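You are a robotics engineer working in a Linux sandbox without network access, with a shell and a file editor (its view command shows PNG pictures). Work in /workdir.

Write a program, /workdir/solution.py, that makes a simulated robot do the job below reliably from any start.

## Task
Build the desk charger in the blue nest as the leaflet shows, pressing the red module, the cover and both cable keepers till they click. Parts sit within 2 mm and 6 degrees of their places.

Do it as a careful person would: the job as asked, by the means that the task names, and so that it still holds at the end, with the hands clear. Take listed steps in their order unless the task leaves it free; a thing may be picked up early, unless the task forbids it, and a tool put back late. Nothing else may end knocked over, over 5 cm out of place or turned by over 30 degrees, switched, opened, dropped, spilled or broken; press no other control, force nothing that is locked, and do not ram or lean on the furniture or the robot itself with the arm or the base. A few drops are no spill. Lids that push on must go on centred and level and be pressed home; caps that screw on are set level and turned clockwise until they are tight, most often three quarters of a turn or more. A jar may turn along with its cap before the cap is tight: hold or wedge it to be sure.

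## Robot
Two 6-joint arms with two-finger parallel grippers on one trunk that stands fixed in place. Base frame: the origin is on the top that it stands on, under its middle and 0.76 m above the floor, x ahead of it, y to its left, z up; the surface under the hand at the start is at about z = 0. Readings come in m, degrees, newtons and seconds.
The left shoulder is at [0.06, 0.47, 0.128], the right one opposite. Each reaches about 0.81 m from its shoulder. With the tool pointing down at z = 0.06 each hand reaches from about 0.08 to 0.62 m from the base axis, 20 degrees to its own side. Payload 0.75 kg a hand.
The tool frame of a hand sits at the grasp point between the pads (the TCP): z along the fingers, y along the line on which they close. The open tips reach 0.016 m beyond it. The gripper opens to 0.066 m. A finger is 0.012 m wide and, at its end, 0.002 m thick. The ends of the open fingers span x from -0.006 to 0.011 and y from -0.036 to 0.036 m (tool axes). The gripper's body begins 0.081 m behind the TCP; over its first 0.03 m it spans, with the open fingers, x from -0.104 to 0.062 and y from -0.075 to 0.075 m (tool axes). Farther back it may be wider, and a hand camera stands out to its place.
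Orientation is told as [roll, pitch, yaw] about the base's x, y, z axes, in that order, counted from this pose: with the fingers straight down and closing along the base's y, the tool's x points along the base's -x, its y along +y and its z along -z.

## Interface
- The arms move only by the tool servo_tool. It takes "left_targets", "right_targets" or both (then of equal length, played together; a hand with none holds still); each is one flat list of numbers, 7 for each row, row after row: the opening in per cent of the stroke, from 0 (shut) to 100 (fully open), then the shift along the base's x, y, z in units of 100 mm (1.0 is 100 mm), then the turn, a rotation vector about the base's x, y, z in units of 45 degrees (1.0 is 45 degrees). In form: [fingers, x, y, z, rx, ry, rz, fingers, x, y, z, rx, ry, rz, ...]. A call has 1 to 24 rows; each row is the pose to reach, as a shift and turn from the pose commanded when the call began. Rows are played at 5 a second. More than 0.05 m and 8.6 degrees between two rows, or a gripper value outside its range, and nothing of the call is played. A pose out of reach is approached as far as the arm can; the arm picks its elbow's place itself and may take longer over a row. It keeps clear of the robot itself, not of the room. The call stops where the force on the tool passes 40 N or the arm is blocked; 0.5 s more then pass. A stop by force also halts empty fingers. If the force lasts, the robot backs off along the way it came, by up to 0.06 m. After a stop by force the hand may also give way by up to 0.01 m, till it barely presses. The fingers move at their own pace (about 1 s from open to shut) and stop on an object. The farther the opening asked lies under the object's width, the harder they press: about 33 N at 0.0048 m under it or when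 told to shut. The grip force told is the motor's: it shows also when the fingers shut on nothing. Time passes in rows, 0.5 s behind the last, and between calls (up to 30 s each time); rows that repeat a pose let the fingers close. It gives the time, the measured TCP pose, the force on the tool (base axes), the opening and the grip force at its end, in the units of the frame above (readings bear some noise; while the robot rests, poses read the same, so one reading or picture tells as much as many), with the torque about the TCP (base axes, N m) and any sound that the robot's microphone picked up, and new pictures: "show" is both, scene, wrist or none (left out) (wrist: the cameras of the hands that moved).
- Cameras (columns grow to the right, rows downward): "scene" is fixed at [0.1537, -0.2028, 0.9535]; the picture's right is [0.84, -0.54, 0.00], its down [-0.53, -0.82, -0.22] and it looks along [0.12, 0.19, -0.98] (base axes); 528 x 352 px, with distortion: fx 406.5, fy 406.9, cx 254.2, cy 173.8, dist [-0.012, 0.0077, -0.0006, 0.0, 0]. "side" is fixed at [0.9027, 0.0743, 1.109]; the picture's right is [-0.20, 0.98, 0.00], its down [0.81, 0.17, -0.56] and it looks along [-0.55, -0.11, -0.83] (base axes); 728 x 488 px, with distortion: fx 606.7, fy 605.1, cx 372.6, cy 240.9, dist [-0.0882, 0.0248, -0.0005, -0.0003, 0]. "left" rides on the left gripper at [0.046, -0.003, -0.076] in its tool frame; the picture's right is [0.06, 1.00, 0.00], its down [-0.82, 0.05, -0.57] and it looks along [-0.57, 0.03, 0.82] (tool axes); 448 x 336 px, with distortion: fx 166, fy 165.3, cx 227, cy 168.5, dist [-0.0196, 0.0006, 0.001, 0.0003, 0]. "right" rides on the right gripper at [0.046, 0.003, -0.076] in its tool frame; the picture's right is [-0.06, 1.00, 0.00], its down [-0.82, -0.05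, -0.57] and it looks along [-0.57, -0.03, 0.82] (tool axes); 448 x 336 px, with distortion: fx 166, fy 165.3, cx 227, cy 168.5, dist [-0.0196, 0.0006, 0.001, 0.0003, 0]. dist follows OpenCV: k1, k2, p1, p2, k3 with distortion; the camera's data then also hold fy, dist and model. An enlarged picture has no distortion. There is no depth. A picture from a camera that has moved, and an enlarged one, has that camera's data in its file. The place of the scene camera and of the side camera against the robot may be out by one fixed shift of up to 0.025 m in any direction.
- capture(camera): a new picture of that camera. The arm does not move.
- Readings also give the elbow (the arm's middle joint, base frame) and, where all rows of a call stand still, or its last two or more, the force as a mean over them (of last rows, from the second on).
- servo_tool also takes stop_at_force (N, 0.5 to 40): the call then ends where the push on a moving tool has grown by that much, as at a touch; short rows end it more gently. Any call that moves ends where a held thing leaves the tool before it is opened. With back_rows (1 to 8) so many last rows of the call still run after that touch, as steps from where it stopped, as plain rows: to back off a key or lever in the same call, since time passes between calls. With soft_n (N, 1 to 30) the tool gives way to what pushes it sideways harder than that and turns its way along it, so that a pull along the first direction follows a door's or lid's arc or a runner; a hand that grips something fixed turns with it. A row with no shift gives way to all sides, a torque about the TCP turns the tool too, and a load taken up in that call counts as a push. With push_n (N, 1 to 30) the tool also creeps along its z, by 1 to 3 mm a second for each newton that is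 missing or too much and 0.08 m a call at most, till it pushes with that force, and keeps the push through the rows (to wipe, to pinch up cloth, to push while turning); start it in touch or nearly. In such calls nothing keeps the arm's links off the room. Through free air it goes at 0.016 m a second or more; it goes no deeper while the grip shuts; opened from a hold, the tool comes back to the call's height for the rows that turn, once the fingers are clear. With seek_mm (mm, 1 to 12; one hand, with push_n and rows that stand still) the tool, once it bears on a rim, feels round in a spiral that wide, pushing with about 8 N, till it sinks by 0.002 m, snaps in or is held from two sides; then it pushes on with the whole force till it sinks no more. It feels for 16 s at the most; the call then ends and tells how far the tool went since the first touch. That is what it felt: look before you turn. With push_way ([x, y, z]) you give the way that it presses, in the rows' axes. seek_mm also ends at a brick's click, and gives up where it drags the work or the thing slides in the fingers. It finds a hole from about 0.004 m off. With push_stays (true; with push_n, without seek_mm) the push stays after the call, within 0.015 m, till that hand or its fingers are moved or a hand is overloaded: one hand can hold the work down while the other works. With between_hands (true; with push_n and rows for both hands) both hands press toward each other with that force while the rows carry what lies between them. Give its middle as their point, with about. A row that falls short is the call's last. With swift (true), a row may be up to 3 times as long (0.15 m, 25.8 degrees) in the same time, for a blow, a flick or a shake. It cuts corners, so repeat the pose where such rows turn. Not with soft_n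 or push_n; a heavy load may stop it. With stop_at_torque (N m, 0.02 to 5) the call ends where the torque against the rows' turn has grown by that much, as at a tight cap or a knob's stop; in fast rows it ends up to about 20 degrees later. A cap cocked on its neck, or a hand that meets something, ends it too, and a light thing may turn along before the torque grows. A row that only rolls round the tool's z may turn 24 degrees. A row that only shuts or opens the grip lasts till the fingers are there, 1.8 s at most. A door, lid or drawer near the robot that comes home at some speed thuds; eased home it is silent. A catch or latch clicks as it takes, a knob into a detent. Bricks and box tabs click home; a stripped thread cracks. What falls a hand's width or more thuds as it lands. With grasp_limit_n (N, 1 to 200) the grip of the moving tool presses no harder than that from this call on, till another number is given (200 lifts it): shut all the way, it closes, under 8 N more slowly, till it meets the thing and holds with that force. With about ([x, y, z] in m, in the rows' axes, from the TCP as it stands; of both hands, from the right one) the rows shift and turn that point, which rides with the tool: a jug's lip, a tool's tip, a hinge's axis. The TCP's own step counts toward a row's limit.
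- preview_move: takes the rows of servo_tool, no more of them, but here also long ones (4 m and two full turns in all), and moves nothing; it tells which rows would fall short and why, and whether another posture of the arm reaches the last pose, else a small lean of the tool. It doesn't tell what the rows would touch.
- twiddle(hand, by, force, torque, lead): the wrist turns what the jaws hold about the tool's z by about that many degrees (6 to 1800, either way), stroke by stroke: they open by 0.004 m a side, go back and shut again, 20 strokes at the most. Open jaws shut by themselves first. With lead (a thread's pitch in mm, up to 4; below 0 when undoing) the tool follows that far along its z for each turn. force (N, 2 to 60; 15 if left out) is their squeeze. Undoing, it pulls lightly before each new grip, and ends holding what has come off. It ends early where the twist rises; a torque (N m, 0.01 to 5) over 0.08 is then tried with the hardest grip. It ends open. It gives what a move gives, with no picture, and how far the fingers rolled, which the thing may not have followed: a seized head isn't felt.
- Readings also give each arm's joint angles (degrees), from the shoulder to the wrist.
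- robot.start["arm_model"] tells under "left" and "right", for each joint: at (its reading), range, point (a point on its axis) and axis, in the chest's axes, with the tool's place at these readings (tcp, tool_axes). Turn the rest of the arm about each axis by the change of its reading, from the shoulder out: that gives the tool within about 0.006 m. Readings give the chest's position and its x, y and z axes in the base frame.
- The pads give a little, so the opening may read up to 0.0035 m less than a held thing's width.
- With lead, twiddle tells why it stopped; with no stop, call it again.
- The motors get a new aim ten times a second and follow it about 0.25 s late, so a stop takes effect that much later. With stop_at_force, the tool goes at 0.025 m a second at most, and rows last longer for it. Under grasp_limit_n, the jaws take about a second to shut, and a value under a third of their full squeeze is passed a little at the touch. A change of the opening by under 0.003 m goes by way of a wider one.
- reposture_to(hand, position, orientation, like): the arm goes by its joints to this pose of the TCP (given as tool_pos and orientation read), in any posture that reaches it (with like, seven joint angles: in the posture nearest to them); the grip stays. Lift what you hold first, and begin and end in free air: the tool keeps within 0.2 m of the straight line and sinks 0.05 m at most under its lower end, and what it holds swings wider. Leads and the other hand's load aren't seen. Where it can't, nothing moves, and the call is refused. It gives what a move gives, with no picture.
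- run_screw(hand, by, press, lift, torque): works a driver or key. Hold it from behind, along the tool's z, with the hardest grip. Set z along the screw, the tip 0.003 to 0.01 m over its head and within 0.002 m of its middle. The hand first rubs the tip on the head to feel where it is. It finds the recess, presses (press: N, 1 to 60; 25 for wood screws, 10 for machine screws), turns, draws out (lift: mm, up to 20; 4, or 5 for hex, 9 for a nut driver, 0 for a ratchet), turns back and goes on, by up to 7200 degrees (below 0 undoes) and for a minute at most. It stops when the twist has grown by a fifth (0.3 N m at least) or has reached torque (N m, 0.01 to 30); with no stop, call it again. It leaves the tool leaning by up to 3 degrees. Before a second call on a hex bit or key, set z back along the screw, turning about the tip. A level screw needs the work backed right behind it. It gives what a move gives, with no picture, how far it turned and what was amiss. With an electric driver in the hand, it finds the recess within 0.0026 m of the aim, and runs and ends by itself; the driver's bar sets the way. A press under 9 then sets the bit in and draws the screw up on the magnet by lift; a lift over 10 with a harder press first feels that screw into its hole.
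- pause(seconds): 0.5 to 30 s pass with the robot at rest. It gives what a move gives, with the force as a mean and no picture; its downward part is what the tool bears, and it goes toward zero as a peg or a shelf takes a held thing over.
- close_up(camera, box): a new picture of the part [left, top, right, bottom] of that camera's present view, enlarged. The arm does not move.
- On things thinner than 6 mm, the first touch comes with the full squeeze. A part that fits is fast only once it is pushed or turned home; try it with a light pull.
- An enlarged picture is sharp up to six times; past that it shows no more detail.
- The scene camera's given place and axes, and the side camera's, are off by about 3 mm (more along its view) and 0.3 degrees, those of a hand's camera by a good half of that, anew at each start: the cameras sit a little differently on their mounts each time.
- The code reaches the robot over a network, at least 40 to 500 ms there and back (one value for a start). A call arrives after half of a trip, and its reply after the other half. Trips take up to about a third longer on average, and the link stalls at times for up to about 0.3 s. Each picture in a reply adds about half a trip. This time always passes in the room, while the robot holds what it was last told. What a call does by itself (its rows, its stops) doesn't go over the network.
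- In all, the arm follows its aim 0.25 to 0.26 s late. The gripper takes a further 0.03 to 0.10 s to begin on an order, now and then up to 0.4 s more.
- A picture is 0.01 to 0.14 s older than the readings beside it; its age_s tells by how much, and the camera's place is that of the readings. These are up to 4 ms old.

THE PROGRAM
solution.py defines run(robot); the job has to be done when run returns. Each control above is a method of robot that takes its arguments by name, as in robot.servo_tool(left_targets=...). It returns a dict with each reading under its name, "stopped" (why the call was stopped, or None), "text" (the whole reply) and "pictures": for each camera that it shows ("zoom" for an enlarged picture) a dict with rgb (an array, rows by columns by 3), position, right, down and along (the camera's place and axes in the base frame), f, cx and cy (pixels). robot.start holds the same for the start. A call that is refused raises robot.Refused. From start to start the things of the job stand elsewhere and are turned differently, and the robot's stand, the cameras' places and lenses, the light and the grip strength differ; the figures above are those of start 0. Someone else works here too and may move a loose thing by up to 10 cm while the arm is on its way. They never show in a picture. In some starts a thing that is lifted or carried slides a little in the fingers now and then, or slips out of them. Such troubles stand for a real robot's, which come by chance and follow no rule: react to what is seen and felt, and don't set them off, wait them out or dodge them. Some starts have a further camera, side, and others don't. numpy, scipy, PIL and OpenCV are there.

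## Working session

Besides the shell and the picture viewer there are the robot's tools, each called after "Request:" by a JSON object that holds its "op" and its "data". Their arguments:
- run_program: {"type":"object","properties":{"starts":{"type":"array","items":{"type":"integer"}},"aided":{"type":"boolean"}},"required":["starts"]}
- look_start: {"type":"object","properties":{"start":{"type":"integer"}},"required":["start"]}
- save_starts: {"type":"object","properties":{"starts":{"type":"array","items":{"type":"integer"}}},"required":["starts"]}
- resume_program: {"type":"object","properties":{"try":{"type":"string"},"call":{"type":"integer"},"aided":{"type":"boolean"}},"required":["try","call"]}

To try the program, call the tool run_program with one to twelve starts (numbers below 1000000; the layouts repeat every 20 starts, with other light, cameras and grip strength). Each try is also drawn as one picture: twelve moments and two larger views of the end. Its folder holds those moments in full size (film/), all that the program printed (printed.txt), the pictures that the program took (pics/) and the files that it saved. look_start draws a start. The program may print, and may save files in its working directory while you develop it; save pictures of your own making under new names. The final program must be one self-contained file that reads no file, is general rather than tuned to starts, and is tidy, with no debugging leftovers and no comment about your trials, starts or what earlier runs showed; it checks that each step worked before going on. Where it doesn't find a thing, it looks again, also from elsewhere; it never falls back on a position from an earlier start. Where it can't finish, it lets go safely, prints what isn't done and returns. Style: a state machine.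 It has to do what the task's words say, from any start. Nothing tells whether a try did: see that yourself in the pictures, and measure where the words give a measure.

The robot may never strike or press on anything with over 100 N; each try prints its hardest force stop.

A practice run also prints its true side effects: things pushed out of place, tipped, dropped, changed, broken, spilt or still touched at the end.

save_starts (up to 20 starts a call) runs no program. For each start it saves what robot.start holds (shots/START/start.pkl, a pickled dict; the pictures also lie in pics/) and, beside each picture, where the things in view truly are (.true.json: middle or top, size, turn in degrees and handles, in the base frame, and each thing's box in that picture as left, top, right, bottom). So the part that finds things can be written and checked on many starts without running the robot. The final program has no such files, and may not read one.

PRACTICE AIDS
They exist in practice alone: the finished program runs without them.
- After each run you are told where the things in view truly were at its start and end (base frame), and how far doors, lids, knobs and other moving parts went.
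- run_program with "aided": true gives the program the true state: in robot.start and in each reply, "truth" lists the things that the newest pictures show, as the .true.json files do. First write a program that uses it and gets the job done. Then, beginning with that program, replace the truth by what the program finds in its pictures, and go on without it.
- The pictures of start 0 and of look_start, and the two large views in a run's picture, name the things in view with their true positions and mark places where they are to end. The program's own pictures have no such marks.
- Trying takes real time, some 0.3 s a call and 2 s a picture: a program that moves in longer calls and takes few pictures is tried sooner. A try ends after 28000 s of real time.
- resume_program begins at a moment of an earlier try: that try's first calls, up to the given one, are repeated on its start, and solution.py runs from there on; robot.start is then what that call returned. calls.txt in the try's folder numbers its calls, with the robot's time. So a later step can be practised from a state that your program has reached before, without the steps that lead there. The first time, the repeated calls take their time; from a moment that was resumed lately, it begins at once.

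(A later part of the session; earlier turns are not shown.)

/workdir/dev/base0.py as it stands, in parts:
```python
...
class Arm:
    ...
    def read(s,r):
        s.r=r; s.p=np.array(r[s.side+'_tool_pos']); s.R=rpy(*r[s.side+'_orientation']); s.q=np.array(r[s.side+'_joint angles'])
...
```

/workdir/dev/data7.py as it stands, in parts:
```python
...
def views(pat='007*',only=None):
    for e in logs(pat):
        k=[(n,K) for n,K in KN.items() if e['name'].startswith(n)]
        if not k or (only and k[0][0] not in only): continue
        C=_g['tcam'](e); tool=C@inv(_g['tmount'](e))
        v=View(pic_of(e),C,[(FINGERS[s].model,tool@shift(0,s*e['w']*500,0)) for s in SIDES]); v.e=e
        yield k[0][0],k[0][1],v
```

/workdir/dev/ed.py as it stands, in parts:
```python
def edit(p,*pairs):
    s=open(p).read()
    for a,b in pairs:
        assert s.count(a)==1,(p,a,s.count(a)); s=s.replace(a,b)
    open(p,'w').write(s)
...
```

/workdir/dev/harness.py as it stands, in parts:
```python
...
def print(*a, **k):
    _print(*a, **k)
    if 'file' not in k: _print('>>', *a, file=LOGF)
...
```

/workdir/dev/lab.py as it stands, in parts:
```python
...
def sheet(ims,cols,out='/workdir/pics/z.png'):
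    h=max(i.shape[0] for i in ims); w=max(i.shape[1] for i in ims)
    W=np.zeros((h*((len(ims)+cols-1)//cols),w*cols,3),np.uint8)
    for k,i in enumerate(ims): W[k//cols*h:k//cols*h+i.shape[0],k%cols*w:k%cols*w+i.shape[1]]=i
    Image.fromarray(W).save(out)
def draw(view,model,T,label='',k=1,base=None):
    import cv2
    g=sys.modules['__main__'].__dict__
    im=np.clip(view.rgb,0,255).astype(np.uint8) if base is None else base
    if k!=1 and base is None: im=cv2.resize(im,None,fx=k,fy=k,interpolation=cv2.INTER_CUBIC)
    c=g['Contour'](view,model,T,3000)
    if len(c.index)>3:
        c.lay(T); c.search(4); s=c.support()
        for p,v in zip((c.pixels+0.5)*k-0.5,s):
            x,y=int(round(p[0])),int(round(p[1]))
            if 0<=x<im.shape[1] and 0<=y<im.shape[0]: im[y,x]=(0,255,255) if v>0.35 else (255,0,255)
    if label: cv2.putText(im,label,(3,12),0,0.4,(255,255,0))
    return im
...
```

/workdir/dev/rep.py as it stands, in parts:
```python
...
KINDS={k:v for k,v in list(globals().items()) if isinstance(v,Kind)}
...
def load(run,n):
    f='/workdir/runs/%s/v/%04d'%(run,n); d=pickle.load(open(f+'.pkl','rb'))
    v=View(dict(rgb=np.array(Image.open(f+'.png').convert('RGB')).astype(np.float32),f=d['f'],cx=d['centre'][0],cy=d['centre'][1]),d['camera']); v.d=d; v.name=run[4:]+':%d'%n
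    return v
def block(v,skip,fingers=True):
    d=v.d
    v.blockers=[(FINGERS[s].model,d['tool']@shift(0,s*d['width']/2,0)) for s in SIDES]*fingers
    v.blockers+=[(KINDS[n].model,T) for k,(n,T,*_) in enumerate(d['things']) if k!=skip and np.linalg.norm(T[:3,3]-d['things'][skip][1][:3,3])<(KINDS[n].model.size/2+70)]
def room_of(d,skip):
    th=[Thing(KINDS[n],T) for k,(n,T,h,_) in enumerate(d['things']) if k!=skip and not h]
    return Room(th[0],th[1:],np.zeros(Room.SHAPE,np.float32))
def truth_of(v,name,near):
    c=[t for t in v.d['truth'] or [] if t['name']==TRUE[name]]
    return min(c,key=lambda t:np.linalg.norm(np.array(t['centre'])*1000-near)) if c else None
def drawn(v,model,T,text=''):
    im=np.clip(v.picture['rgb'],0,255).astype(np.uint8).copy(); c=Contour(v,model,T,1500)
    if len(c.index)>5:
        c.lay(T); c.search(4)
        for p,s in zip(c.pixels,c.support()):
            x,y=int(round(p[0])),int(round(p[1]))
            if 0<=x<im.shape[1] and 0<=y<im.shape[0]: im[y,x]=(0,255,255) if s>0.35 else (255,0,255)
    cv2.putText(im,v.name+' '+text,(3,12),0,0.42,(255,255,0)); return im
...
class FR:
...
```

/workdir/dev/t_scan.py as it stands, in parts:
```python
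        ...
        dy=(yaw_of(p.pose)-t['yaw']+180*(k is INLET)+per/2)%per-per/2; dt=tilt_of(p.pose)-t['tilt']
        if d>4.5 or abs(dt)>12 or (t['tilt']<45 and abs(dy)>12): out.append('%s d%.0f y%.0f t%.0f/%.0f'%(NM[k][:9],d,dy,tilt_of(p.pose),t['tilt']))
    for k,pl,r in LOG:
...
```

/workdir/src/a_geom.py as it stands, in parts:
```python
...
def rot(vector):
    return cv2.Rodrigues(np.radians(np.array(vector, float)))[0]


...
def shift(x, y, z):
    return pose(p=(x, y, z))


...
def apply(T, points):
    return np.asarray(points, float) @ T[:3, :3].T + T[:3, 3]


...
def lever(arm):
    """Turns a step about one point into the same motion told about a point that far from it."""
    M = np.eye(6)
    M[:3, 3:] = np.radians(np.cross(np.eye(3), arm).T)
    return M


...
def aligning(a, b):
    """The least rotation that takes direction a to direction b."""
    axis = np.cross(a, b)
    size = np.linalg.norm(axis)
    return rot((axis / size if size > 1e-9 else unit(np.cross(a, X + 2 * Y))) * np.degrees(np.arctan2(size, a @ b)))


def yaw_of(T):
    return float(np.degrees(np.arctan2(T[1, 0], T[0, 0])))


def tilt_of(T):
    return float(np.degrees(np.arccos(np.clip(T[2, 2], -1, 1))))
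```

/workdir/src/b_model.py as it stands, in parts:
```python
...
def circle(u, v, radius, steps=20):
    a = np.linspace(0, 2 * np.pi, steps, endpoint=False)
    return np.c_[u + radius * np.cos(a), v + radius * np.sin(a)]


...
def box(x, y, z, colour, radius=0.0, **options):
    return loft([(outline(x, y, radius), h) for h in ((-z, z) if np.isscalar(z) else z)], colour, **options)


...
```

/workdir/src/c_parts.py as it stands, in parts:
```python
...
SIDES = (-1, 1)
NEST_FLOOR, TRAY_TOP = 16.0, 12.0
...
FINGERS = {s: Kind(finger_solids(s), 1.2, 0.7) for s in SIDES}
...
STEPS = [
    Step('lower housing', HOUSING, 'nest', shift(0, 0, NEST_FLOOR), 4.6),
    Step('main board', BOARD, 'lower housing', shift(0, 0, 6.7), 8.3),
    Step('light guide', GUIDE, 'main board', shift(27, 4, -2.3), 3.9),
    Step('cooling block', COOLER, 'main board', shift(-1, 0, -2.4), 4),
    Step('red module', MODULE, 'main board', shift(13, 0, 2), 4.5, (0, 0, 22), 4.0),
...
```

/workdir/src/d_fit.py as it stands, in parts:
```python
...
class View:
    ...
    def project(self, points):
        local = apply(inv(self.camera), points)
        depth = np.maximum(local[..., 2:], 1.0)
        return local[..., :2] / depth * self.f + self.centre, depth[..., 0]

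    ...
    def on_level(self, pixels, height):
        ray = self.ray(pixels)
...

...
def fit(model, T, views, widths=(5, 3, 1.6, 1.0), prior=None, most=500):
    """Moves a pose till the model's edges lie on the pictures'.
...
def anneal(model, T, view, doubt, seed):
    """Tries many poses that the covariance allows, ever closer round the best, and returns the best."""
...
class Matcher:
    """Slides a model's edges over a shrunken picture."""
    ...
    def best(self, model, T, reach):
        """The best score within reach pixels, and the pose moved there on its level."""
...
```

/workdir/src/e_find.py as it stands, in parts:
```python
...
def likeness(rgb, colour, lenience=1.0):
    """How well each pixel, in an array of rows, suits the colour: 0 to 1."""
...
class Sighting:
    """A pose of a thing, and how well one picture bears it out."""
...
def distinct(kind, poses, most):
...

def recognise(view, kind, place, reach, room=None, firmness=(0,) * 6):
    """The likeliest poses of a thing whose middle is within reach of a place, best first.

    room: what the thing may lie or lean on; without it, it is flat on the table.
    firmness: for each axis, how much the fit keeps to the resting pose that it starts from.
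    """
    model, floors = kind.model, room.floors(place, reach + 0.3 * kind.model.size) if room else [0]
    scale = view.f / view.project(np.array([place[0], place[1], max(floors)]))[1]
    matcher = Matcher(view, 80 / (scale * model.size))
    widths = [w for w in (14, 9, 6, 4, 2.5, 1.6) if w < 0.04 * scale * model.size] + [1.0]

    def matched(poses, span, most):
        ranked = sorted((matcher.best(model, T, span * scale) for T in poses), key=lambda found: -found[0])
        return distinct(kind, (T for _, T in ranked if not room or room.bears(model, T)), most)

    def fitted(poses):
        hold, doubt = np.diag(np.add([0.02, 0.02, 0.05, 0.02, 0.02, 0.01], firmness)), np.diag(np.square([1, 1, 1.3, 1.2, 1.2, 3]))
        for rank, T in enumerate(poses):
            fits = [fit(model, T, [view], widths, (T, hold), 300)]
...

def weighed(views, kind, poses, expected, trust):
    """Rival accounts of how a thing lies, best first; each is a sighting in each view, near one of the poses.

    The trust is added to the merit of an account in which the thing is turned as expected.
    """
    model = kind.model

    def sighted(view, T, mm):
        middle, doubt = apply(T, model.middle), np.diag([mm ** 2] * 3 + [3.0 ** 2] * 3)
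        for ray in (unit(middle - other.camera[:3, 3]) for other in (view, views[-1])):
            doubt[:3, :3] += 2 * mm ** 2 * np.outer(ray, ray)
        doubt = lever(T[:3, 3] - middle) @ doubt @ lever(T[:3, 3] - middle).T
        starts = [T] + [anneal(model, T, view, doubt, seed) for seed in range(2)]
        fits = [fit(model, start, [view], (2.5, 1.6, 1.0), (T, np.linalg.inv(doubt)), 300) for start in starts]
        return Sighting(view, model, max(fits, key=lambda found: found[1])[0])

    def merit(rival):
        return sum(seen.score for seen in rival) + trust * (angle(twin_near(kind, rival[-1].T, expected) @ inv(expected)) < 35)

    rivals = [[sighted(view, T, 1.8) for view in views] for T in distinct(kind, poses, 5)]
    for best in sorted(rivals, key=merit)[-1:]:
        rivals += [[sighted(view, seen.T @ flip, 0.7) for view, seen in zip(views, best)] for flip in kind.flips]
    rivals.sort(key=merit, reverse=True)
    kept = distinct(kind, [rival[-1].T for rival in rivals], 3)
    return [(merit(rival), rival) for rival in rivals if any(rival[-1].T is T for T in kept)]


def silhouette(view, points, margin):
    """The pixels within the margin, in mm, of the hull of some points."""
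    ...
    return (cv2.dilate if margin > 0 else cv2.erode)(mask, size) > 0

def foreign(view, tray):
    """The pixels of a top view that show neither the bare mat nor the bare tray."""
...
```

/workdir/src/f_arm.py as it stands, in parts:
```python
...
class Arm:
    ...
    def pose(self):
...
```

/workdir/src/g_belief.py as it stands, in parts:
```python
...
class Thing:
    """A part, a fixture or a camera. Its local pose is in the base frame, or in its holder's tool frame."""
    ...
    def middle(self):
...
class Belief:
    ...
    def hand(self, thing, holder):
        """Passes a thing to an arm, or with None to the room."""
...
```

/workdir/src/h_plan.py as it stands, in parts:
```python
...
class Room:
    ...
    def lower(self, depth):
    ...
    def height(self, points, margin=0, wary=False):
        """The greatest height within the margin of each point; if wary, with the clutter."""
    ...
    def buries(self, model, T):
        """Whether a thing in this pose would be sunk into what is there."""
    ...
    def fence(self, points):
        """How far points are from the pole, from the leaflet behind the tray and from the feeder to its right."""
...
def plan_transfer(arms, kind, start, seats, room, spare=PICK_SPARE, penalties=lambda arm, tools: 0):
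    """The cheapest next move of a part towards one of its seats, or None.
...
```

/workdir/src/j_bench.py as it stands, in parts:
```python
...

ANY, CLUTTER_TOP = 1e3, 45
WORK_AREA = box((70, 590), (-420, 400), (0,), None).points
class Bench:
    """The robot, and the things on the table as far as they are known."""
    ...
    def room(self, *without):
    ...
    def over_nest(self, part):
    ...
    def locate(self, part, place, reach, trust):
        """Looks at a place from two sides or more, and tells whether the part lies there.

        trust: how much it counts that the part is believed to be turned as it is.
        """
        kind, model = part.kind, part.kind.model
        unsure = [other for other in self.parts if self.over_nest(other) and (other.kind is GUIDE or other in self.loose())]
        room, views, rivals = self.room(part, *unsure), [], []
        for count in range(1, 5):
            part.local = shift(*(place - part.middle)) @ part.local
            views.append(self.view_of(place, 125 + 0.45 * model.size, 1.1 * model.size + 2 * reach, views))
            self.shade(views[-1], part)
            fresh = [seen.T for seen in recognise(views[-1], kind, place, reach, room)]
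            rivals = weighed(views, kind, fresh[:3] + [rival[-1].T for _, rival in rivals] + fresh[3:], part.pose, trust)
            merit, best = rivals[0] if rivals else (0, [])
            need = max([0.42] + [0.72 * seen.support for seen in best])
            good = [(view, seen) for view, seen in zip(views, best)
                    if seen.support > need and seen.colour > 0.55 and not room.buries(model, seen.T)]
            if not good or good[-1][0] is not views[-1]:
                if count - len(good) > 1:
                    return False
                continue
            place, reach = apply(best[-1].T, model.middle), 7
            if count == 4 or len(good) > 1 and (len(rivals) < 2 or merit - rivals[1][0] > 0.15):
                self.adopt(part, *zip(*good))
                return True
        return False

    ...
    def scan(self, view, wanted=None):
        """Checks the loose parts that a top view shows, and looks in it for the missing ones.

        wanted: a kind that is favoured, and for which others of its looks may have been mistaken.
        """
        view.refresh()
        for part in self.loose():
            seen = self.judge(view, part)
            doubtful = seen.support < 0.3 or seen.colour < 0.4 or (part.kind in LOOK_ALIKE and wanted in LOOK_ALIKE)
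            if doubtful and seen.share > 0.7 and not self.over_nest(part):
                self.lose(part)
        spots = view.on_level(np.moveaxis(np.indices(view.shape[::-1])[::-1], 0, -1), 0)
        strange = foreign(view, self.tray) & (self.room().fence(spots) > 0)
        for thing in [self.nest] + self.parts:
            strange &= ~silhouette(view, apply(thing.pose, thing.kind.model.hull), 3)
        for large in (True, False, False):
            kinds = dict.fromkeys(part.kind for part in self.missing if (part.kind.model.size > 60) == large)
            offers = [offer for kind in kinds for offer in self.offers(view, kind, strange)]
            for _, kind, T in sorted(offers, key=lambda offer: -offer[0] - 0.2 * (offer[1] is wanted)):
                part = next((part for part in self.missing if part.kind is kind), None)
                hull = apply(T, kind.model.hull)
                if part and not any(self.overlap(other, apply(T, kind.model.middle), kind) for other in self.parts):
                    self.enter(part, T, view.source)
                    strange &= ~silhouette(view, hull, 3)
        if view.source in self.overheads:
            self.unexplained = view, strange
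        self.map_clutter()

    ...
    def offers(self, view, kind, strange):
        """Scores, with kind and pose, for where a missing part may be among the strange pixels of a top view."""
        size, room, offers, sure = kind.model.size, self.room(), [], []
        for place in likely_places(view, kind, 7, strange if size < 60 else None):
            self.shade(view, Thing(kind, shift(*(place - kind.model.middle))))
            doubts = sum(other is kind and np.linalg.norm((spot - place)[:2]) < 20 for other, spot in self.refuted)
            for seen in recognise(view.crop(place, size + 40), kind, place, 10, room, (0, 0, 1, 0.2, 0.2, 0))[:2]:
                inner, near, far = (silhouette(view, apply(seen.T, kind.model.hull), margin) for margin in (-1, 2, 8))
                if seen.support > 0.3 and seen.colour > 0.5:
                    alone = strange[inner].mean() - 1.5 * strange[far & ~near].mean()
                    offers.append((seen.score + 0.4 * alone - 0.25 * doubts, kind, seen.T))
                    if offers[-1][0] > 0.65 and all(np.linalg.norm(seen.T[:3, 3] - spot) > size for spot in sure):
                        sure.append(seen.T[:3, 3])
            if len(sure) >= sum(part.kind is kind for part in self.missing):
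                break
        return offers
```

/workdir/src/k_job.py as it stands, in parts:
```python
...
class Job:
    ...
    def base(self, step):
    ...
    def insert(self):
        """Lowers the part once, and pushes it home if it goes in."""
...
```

```bash
cd /workdir; export OMP_NUM_THREADS=1 OPENBLAS_NUM_THREADS=1; cat > dev/t_tum.py <<'E'
exec(open('/workdir/dev/rep.py').read())
CASES=[('031_start301','INLET',(366,368)),('031_start303','MODULE',(258,260)),('031_start304','INLET',(284,286)),('031_start306','INLET',(275,277)),('031_start312','MODULE',(346,348)),('031_start315','INLET',(276,278))]
def all_ways(kind):
    k=np.arange(70)+0.5
    z=1-2*k/70; ups=np.c_[np.sqrt(1-z*z)*np.cos(2.4*k),np.sqrt(1-z*z)*np.sin(2.4*k),z]
    period=360/len(kind.twins)
    ups=ups[np.degrees(np.arctan2(ups[:,1],ups[:,0]))%360<max(period,45)]
    return [rot(Z*yaw)@aligning(up,Z) for up in ups for yaw in range(0,360,18)]
def tumbles(view,kind,place,reach,room,w=1.0):
    model=kind.model
    scale=view.f/view.project(place)[1]
    matcher=Matcher(view,55/(scale*model.size))
    shares=np.bincount(model.skin_colour)/len(model.skin)
    colour=model.colours[shares.argmax()]
    tint=likeness(view.rgb,colour)>0.9
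    for m,T in view.blockers[:2]:
        tint&=~silhouette(view,apply(T,m.hull),0.1)
    tint=cv2.GaussianBlur(tint.astype(np.float32),(0,0),0.15*model.size*scale)
    found=[]
    pix=view.project(place)[0]
    mask=cv2.circle(np.zeros(tint.shape,np.uint8),tuple(map(int,pix)),int((reach+12)*scale),1,-1)
    tint*=mask
    for _ in range(2):
        p=np.unravel_index(tint.argmax(),tint.shape)[::-1]
        if tint.max()<0.15: break
        spot=view.on_level(p,NEST_FLOOR+24); print('  spot',spot,tint.max())
        cv2.circle(tint,tuple(map(int,p)),int(0.5*model.size*scale),0,-1)
        found+=[matcher.best(model,pose(R,spot-R@model.middle),0.25*model.size*scale) for R in all_ways(kind)]
    found.sort(key=lambda f:-f[0])
    poses=[T for _,T in found[:200]]
    poses.sort(key=lambda T:0)
    return distinct(kind,poses,16),scale
ims=[]
for run,name,ns in CASES:
    K=KINDS[name]; m=K.model
    for n in ns:
        v=load(run,n); ks=[k for k,t in enumerate(v.d['things']) if t[0]==name]; k=ks[-1]
        block(v,k); place=apply(v.d['things'][k][1],m.middle); room=room_of(v.d,k); t0=time.time()
        poses,scale=tumbles(v,K,place,45 if run[-3:]!='306' else 65,room); t1=time.time()
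        widths=[w for w in (14,9,6,4,2.5,1.6) if w<0.04*scale*m.size]+[1.0]
        hold,doubt=np.diag([0.02,0.02,0.02,0.005,0.005,0.005]),np.diag(np.square([2,2,4,7,7,7]))
        S=[]
        for r,T in enumerate(poses):
            A=lever(T[:3,3]-apply(T,m.middle))
            fits=[fit(m,T,[v],widths,(T,hold),300),fit(m,anneal(m,T,v,A@doubt@A.T,r),[v],widths[-3:],(T,hold),300)]
            S.append((r,Sighting(v,m,max(fits,key=lambda f:f[1])[0])))
        S.sort(key=lambda s:-s[1].score); t=truth_of(v,name,place)
        print(v.name,t and (t['centre'],t['yaw'],t['tilt']),'%.1f %.1fs'%(t1-t0,time.time()-t1))
        for r,s in S[:3]: print('   ',r,apply(s.T,m.middle),'yaw %.0f tilt %.0f sup %.2f col %.2f sc %.2f'%(yaw_of(s.T),tilt_of(s.T),s.support,s.colour,s.score),room.buries(m,s.T))
        if S: ims.append(drawn(v,m,S[0][1].T))
sheet(ims,4,'/tmp/m.png')
E
python dev/t_tum.py
```

```text
  spot [225.08  17.89  40.  ] 0.97438335
  spot [207.42  19.89  40.  ] 0.7683311
start301:366 ([0.222, 0.019, 0.039], -88.0, 40) 2.1 0.6s
    8 [223.02  18.83  39.84] yaw 92 tilt 39 sup 0.69 col 0.99 sc 0.72 False
    4 [223.07  19.01  40.28] yaw -89 tilt 141 sup 0.52 col 0.98 sc 0.26 False
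    12 [223.05  19.06  40.41] yaw -89 tilt 141 sup 0.52 col 0.98 sc 0.25 False
  spot [222.9   16.53  40.  ] 0.9687127
  spot [210.16  -0.63  40.  ] 0.71911716
start301:368 ([0.222, 0.019, 0.039], -88.0, 40) 2.1 0.5s
    9 [222.63  18.69  39.27] yaw 92 tilt 40 sup 0.58 col 1.00 sc 0.40 False
    2 [222.82  18.84  39.81] yaw 92 tilt 140 sup 0.57 col 1.00 sc 0.33 False
    4 [223.06  14.77  36.29] yaw 106 tilt 135 sup 0.51 col 1.00 sc 0.25 False
  spot [162.73 -86.01  40.  ] 0.5743857
  spot [ 155.05 -101.71   40.  ] 0.25199574
start303:258 ([0.16, -0.087, 0.035], -20.0, 37) 1.3 0.6s
    1 [157.35 -86.59  35.12] yaw -20 tilt 35 sup 0.52 col 0.89 sc 0.22 False
    15 [169.24 -90.43  36.84] yaw 156 tilt 59 sup 0.41 col 0.75 sc -0.01 True
    8 [170.08 -88.08  35.49] yaw -61 tilt 63 sup 0.37 col 0.74 sc -0.05 True
  spot [161.91 -86.78  40.  ] 0.5019232
  spot [ 154.8  -103.23   40.  ] 0.19750997
start303:260 ([0.16, -0.087, 0.035], -20.0, 37) 1.3 0.6s
    6 [157.72 -86.74  36.68] yaw -20 tilt 35 sup 0.36 col 0.94 sc 0.10 False
    0 [167.93 -91.1   36.52] yaw 176 tilt 47 sup 0.26 col 0.79 sc -0.12 True
    15 [ 152.36 -109.93   47.35] yaw -108 tilt 134 sup 0.27 col 0.57 sc -0.23 False
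  spot [145.36 -39.31  40.  ] 0.95125246
  spot [181.46 -30.74  40.  ] 0.5493462
start304:284 ([0.14, -0.038, 0.042], 1.0, 39) 2.1 0.5s
    2 [143.6  -37.38  41.96] yaw -178 tilt 39 sup 0.64 col 0.97 sc 0.50 False
    0 [143.61 -37.37  41.9 ] yaw -178 tilt 141 sup 0.64 col 0.97 sc 0.39 False
    1 [143.45 -38.01  42.66] yaw 3 tilt 142 sup 0.53 col 0.97 sc 0.26 False
  spot [145.69 -41.72  40.  ] 0.96143556
  spot [165.83 -48.28  40.  ] 0.90035725
start304:286 ([0.14, -0.038, 0.042], 1.0, 39) 2.1 0.7s
    5 [143.12 -38.55  42.41] yaw -179 tilt 38 sup 0.70 col 0.99 sc 0.68 False
    1 [143.22 -38.93  42.05] yaw 179 tilt 39 sup 0.67 col 0.99 sc 0.65 False
    0 [143.19 -38.85  42.11] yaw -1 tilt 141 sup 0.60 col 0.97 sc 0.30 False
  spot [252.6  119.29  40.  ] 0.83298045
  spot [164.6  96.9  40. ] 0.7709953
start306:275 ([0.241, 0.125, 0.047], 85.0, 0) 2.2 0.5s
    4 [241.57 125.2   46.37] yaw -95 tilt 0 sup 0.53 col 0.94 sc 0.51 False
    0 [241.55 125.21  46.39] yaw -95 tilt 0 sup 0.53 col 0.94 sc 0.51 False
    14 [174.81  98.84  31.29] yaw 106 tilt 53 sup 0.54 col 0.90 sc 0.14 True
  spot [171.99  95.01  40.  ] 0.81798846
  spot [250.85 133.46  40.  ] 0.7894672
start306:277 ([0.241, 0.125, 0.047], 85.0, 0) 2.2 0.5s
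    0 [171.01 100.82  26.5 ] yaw -165 tilt 87 sup 0.57 col 0.79 sc 0.13 True
    3 [169.61  97.5   27.81] yaw -53 tilt 100 sup 0.47 col 0.78 sc 0.12 True
    6 [171.67  95.55  24.13] yaw -57 tilt 100 sup 0.38 col 0.84 sc 0.01 True
  spot [189.04 -46.53  40.  ] 0.41282135
start312:346 ([0.205, -0.059, 0.025], 88.0, 90) 0.7 0.6s
    14 [202.27 -58.47  22.94] yaw 2 tilt 88 sup 0.66 col 0.89 sc 0.44 False
    6 [202.27 -58.45  22.98] yaw -175 tilt 88 sup 0.66 col 0.87 sc 0.43 False
    12 [195.54 -51.39  36.87] yaw -160 tilt 107 sup 0.38 col 0.66 sc -0.07 False
  spot [197.84 -50.98  40.  ] 0.24145259
start312:348 ([0.205, -0.059, 0.025], 88.0, 90) 0.7 0.6s
    14 [200.8  -57.5   24.28] yaw -81 tilt 93 sup 0.49 col 0.87 sc 0.21 False
    5 [200.94 -56.76  24.84] yaw -83 tilt 92 sup 0.48 col 0.87 sc 0.20 False
    1 [200.78 -57.54  24.28] yaw -85 tilt 92 sup 0.49 col 0.86 sc 0.20 False
  spot [ 160.87 -132.49   40.  ] 0.9492437
  spot [ 154.53 -182.3    40.  ] 0.6196121
start315:276 ([0.166, -0.133, 0.039], 63.0, 36) 2.2 0.5s
    0 [ 162.72 -132.48   38.59] yaw -114 tilt 34 sup 0.65 col 0.98 sc 0.56 False
    1 [ 162.71 -132.49   38.59] yaw -114 tilt 146 sup 0.66 col 0.97 sc 0.36 False
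    14 [ 162.7  -132.43   38.49] yaw 66 tilt 146 sup 0.64 col 0.97 sc 0.34 False
  spot [ 153.6 -128.7   40. ] 0.7842449
  spot [ 177.49 -108.64   40.  ] 0.67476416
start315:278 ([0.166, -0.133, 0.039], 63.0, 36) 2.2 0.5s
    9 [ 163.13 -133.94   37.68] yaw -117 tilt 35 sup 0.58 col 0.86 sc 0.47 False
    14 [ 159.71 -130.75   41.03] yaw -111 tilt 23 sup 0.43 col 0.87 sc 0.31 False
    10 [ 187.22 -117.36   34.98] yaw 153 tilt 123 sup 0.53 col 0.88 sc 0.10 True
```

View /tmp/m.png

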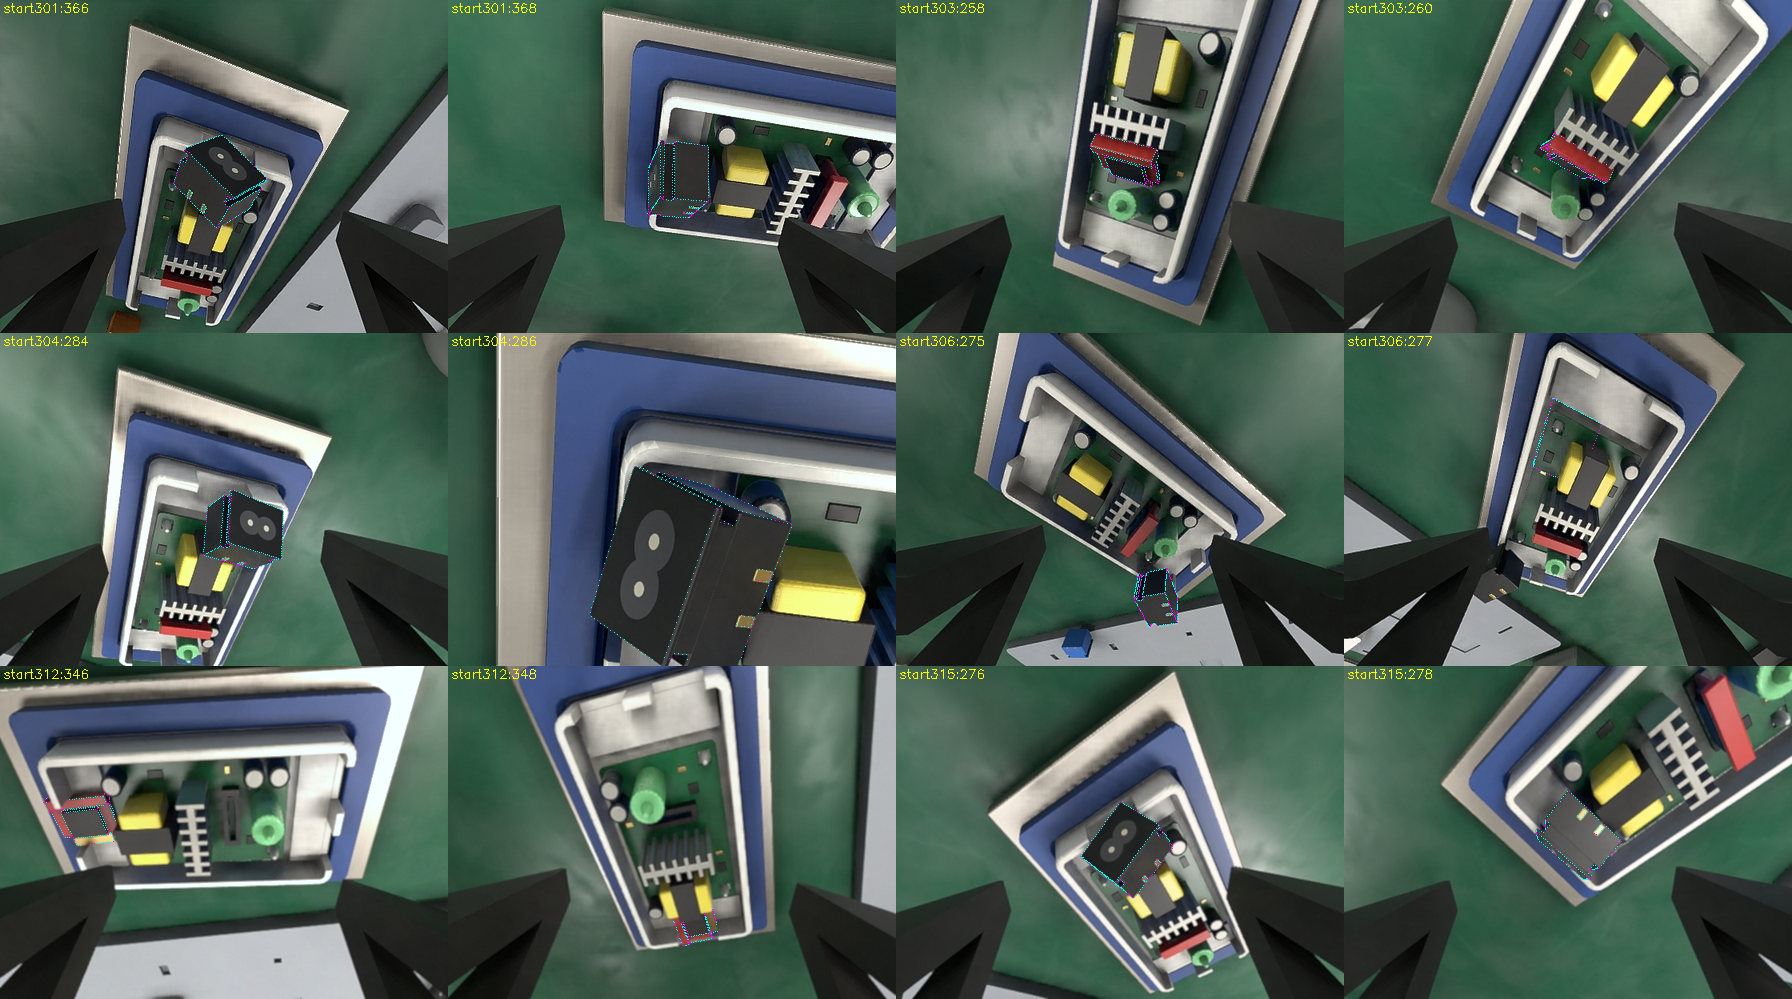

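```bash
cd /workdir; export OMP_NUM_THREADS=1 OPENBLAS_NUM_THREADS=1; python - <<'E'
import pickle,glob,numpy as np,json
P={'lower housing','main board','light guide','cooling block','control module','mains inlet','orange port block','blue port block','top cover','cable keeper','assembly nest'}
rows=[]; oth={}
for f in sorted(glob.glob('runs/0[23]*/v/*.pkl'))[::7]:
    d=pickle.load(open(f,'rb')); tr=d.get('truth') or []
    tray=[t for t in d['things'] if t[0]=='TRAY']
    if not tray: continue
    c=tray[0][1][:3,3]
    for t in tr:
        p=np.array(t['centre'])*1000
        if t['name'] in P: rows.append((p[0],p[1]-c[1],f[5:22],t['name']))
        else: oth.setdefault(t['name'],[]).append((p[0],p[1]-c[1],t['foot_top_z'][1]*1000))
a=np.array([r[:2] for r in rows]); print(a.min(0),a.max(0))
for k,s in ((1,1),(1,-1),(0,1),(0,-1)):
    seen=set()
    for r in sorted(rows,key=lambda r:s*r[k]):
        if r[2:] not in seen: seen.add(r[2:]); print(np.round(r[:2]),r[2:])
        if len(seen)>3: break
for k,v in oth.items(): v=np.array(v); print(k,v.min(0).round(),v.max(0).round())
E
```

```text
Traceback (most recent call last):
  File "<stdin>", line 12, in <module>
KeyError: 'foot_top_z'
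```

```bash
cd /workdir; export OMP_NUM_THREADS=1 OPENBLAS_NUM_THREADS=1; python - <<'E'
import pickle,glob,numpy as np,json
P={'lower housing','main board','light guide','cooling block','control module','mains inlet','orange port block','blue port block','top cover','cable keeper','assembly nest'}
rows=[]; oth={}
for f in sorted(glob.glob('runs/0[23]*/v/*.pkl'))[::7]:
    d=pickle.load(open(f,'rb')); tr=d.get('truth') or []
    tray=[t for t in d['things'] if t[0]=='TRAY']
    if not tray: continue
    c=tray[0][1][:3,3]
    for t in tr:
        if 'foot_top_z' not in t: continue
        p=np.array(t['centre'])*1000
        if t['name'] in P: rows.append((p[0],p[1]-c[1],f[5:22],t['name']))
        else: oth.setdefault(t['name'],[]).append((p[0],p[1]-c[1],t['foot_top_z'][1]*1000))
a=np.array([r[:2] for r in rows]); print(a.min(0),a.max(0))
for k,s in ((1,1),(1,-1),(0,1),(0,-1)):
    seen=set()
    for r in sorted(rows,key=lambda r:s*r[k]):
        if (r[2][:12],r[3]) not in seen: seen.add((r[2][:12],r[3])); print(np.round(r[:2]),r[2:])
        if len(seen)>3: break
for k,v in oth.items(): v=np.array(v); print(k,v.min(0).round(),v.max(0).round())
E
```

```text
[  87.        -262.8146167] [534.         278.93638514]
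[ 241. -263.] ('029_start254/v/01', 'main board')
[ 241. -257.] ('027_start214/v/01', 'main board')
[ 266. -256.] ('030_start245/v/01', 'cable keeper')
[ 266. -255.] ('026_start145/v/00', 'cable keeper')
[170. 279.] ('031_start319/v/01', 'light guide')
[160. 264.] ('031_start300/v/01', 'lower housing')
[417. 253.] ('031_start315/v/01', 'control module')
[417. 252.] ('028_start235/v/01', 'control module')
[87. 47.] ('030_start276/v/00', 'lower housing')
[106.  -0.] ('026_start143/v/04', 'mains inlet')
[124.  47.] ('023_start103/v/04', 'mains inlet')
[124.  45.] ('025_start123/v/01', 'mains inlet')
[534. 223.] ('022_start5/v/0021', 'cable keeper')
[534. 226.] ('023_start105/v/00', 'cable keeper')
[534. 226.] ('025_start125/v/00', 'cable keeper')
[534. 222.] ('026_start145/v/00', 'cable keeper')
kit tray [393. -16.  12.] [396.  19.  12.]
closing jig [260. 226.  42.] [330. 261.  42.]
torn foam tray [ 446. -285.   20.] [ 446. -253.   20.]
screwed charger board [449. 228.  17.] [490. 335.  40.]
fitted charger board [ 267. -381.   19.] [611. 462.  19.]
unscrewed charger board [587. 214.  50.] [637. 431.  50.]
leaflet [645. -63. 265.] [657. -15. 265.]
lone unscrewed charger board [ 615. -319.   40.] [ 615. -307.   40.]
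charger [ 278. -392.   21.] [607. 459.  21.]
electric screwdriver [ 268. -456.   41.] [ 268. -442.   41.]
usb test plug [203. 539.   8.] [203. 564.   8.]
```

```bash
cd /workdir; export OMP_NUM_THREADS=1 OPENBLAS_NUM_THREADS=1; cp -r src bak/src_j; cat dev/ed.py; python - <<'E'
import sys; sys.path.insert(0,'dev')
from ed import *
edit('src/e_find.py',
('''def recognise(view, kind, place, reach, room=None, firmness=(0,) * 6):''','''def edge_widths(size):
    """The rounds of a fit that starts far off, for a thing that is so many pixels large."""
    return [width for width in (14, 9, 6, 4, 2.5, 1.6) if width < 0.04 * size] + [1.0]


def recognise(view, kind, place, reach, room=None, firmness=(0,) * 6):'''),
('''    matcher = Matcher(view, 80 / (scale * model.size))
    widths = [w for w in (14, 9, 6, 4, 2.5, 1.6) if w < 0.04 * scale * model.size] + [1.0]
''','''    matcher, widths = Matcher(view, 80 / (scale * model.size)), edge_widths(scale * model.size)
'''),
('''def weighed(views, kind, poses, expected, trust):''','''def colour_patches(view, model, place, reach, room):
    """Where the two best patches of a thing's main colour near a place would put its middle."""
    tint = likeness(view.rgb, model.colours[np.bincount(model.skin_colour).argmax()]) > 0.9
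    for finger in view.source.holder.fingers():
        tint &= ~silhouette(view, apply(finger.pose, finger.kind.model.hull), 0)
    size = model.size * view.f / view.project(place)[1]
    tint = cv2.GaussianBlur(tint.astype(np.float32), (0, 0), 0.15 * size)
    tint *= silhouette(view, place + box(reach + 8, reach + 8, (0,), None, reach).points, 0)
    for _ in range(2):
        pixel = np.unravel_index(tint.argmax(), tint.shape)[::-1]
        if tint.max() > 0.15:
            line = (view.on_level(pixel, height) for height in range(70, 0, -2))
            yield next(point for point in line if point[2] < room.height(point, 3) + 7)
        cv2.circle(tint, tuple(map(int, pixel)), int(size / 2), 0, -1)


def recognise_fallen(view, kind, place, reach, room):
    """The likeliest poses of a small thing that may lie at any angle near a place, in a view from the hand."""
    model = kind.model
    size = model.size * view.f / view.project(place)[1]
    matcher, widths = Matcher(view, 55 / size), edge_widths(size)
    headings, heights = np.arange(70) * 137.5 % 360, np.linspace(-0.99, 0.99, 70)
    ups = [rot(Z * heading) @ (np.sqrt(1 - z * z), 0, z) for heading, z in zip(headings, heights) if heading < max(360 / len(kind.twins), 45)]
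    ways = [rot(Z * yaw) @ aligning(up, Z) for up in ups for yaw in range(0, 360, 18)]
    ranked = [matcher.best(model, pose(R, spot - R @ model.middle), size / 4)
              for spot in colour_patches(view, model, place, reach, room) for R in ways]
    hold, found = np.diag([0.02] * 3 + [0.005] * 3), []
    for seed, T in enumerate(distinct(kind, [T for _, T in sorted(ranked, key=lambda match: -match[0])[:200]], 16)):
        swing = lever(T[:3, 3] - apply(T, model.middle)) * (2, 2, 4, 7, 7, 7)
        fits = [fit(model, T, [view], widths, (T, hold), 300),
                fit(model, anneal(model, T, view, swing @ swing.T, seed), [view], widths[-3:], (T, hold), 300)]
        found.append(Sighting(view, model, max(fits, key=lambda result: result[1])[0]))
    return [seen for seen in found if seen.score > 0.05 and not room.buries(model, seen.T)]


def weighed(views, kind, poses, expected, trust):'''))
edit('src/j_bench.py',
('''        room, views, rivals = self.room(part, *unsure), [], []
''','''        room, views, rivals = self.room(part, *unsure), [], []
        fallen = model.size < 60 and (reach > 20 or self.over_nest(part))
'''),
('''            fresh = [seen.T for seen in recognise(views[-1], kind, place, reach, room)]
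''','''            found = recognise(views[-1], kind, place, reach, room)
            found += recognise_fallen(views[-1], kind, place, reach, room) if fallen else []
            fresh = [seen.T for seen in sorted(found, key=lambda seen: -seen.score)]
'''),
('''        strange = foreign(view, self.tray) & (self.room().fence(spots) > 0)
''','''        strange = foreign(view, self.tray) & (self.room().fence(spots) > 0)
'''),
('''                if seen.support > 0.3 and seen.colour > 0.5:
                    alone''','''                if seen.support > 0.3 and seen.colour > 0.5 and abs(place[1] - self.tray.middle[1]) < BENCH_HALF_WIDTH:
                    alone'''),
('''ANY, CLUTTER_TOP = 1e3, 45''','''ANY, CLUTTER_TOP, BENCH_HALF_WIDTH = 1e3, 45, 345'''))
E
cat > dev/t_tum.py <<'E'
exec(open('/workdir/dev/rep.py').read())
CASES=[('031_start301','INLET',(366,368)),('031_start303','MODULE',(258,260)),('031_start304','INLET',(284,286)),('031_start306','INLET',(275,277)),('031_start312','MODULE',(346,348)),('031_start315','INLET',(276,278))]
class H:
    def __init__(s,d): s.holder=s; s.d=d
    def fingers(s): return [Thing(FINGERS[k],s.d['tool']@shift(0,k*s.d['width']/2,0)) for k in SIDES]
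def replay(run,name,ns,reach,k=None,place=None):
    K=KINDS[name]; m=K.model; views=[]; rivals=[]; txt=''; t0=time.time()
    for n in ns:
        v=load(run,n); v.source=H(v.d)
        if place is None or k!='none':
            kk=[j for j,t in enumerate(v.d['things']) if t[0]==name][-1]
        else:
            v.d['things'].append((name,shift(*(place-m.middle)),False,False)); kk=len(v.d['things'])-1
        block(v,kk); room=room_of(v.d,kk); views.append(v)
        if place is None: place=apply(v.d['things'][kk][1],m.middle)
        found=recognise(v,K,place,reach,room); nf=len(found)
        found+=recognise_fallen(v,K,place,reach,room)
        fresh=[s.T for s in sorted(found,key=lambda s:-s.score)]
        rivals=weighed(views,K,fresh[:3]+[r[-1].T for _,r in rivals]+fresh[3:],np.eye(4),0)
        merit,best=rivals[0] if rivals else (0,[])
        need=max([0.42]+[0.72*s.support for s in best])
        good=[(w,s) for w,s in zip(views,best) if s.support>need and s.colour>0.55 and not room.buries(m,s.T)]
        txt+=' | +%d s%s m%.2f d%.2f g%d'%(len(found)-nf,','.join('%.2f'%s.support for s in best),merit,merit-(rivals[1][0] if len(rivals)>1 else -9),len(good))
        if good and good[-1][0] is v: place,reach=apply(best[-1].T,m.middle),7
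    T=best[-1].T if best else np.eye(4)
    print(v.name,name[:4],apply(T,m.middle).round(),'y%.0f t%.0f'%(yaw_of(T),tilt_of(T)),txt,'%.0fs'%(time.time()-t0))
    return v,T,room,len(good)
if __name__=='__main__':
  ims=[]
  for run,name,ns in CASES:
    v,T,room,g=replay(run,name,ns,65 if run[-3:]=='306' else 45); K=KINDS[name]
    ims.append(drawn(v,K.model,T))
    b=Bench(FR); base={n:P for n,P,h,f in v.d['things']}
    step=[s for s in STEPS if s.kind is K][0]; seats=[base['HOUSING' if name=='INLET' else 'BOARD']@step.seat]
    for _ in range(4):
        plans=[plan_transfer(b.arms,K,T,seats,room,sp) for sp in (9,3.5)]
        if any(plans): break
        room.lower(1.2)
    print('     plan',_,[p and (round(p.cost,1),p.width,p.final) for p in plans])
  sheet(ims,3,'/tmp/m.png')
E
python dev/t_tum.py
```

```text
def edit(p,*pairs):
    s=open(p).read()
    for a,b in pairs:
        assert s.count(a)==1,(p,a,s.count(a)); s=s.replace(a,b)
    open(p,'w').write(s)
def between(p,a,b,new):
    s=open(p).read(); i=s.index(a); j=s.index(b,i) if b else len(s); open(p,'w').write(s[:i]+new+s[j:])
start301:368 INLE [222.  16.  38.] y99 t39  | +3 s0.69 m0.72 d0.30 g1 | +3 s0.68,0.54 m0.96 d0.24 g2 10s
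     plan 1 [(np.float64(4.1), np.float64(18.1), False), (np.float64(3.3), np.float64(18.1), True)]
start303:260 MODU [158. -87.  36.] y160 t35  | +2 s0.54 m0.24 d0.05 g1 | +0 s0.53,0.37 m0.34 d0.26 g1 5s
     plan 1 [(np.float64(3.6), np.int64(26), True), (np.float64(3.7), np.int64(26), True)]
start304:286 INLE [143. -38.  43.] y-179 t38  | +5 s0.64 m0.51 d0.12 g1 | +0 s0.64,0.69 m1.18 d0.38 g2 10s
     plan 0 [(np.float64(1.2), np.float64(26.0), True), (np.float64(1.1), np.float64(26.0), True)]
start306:277 INLE [242. 126.  46.] y-96 t0  | +7 s0.53 m0.51 d0.28 g1 | +5 s0.53,0.56 m1.00 d0.55 g2 11s
     plan 0 [(np.float64(0.7), np.float64(26.0), True), (np.float64(0.7), np.float64(26.0), True)]
start312:348 MODU [201. -60.  24.] y-67 t87  | +3 s0.66 m0.45 d0.84 g1 | +2 s0.66,0.49 m0.66 d0.01 g2 5s
     plan 3 [None, None]
start315:278 INLE [ 163. -134.   38.] y-117 t35  | +4 s0.51 m0.23 d0.01 g1 | +4 s0.65,0.59 m1.03 d0.49 g2 9s
     plan 0 [(np.float64(1.9), np.float64(26.0), True), (np.float64(1.4), np.float64(26.0), True)]
```

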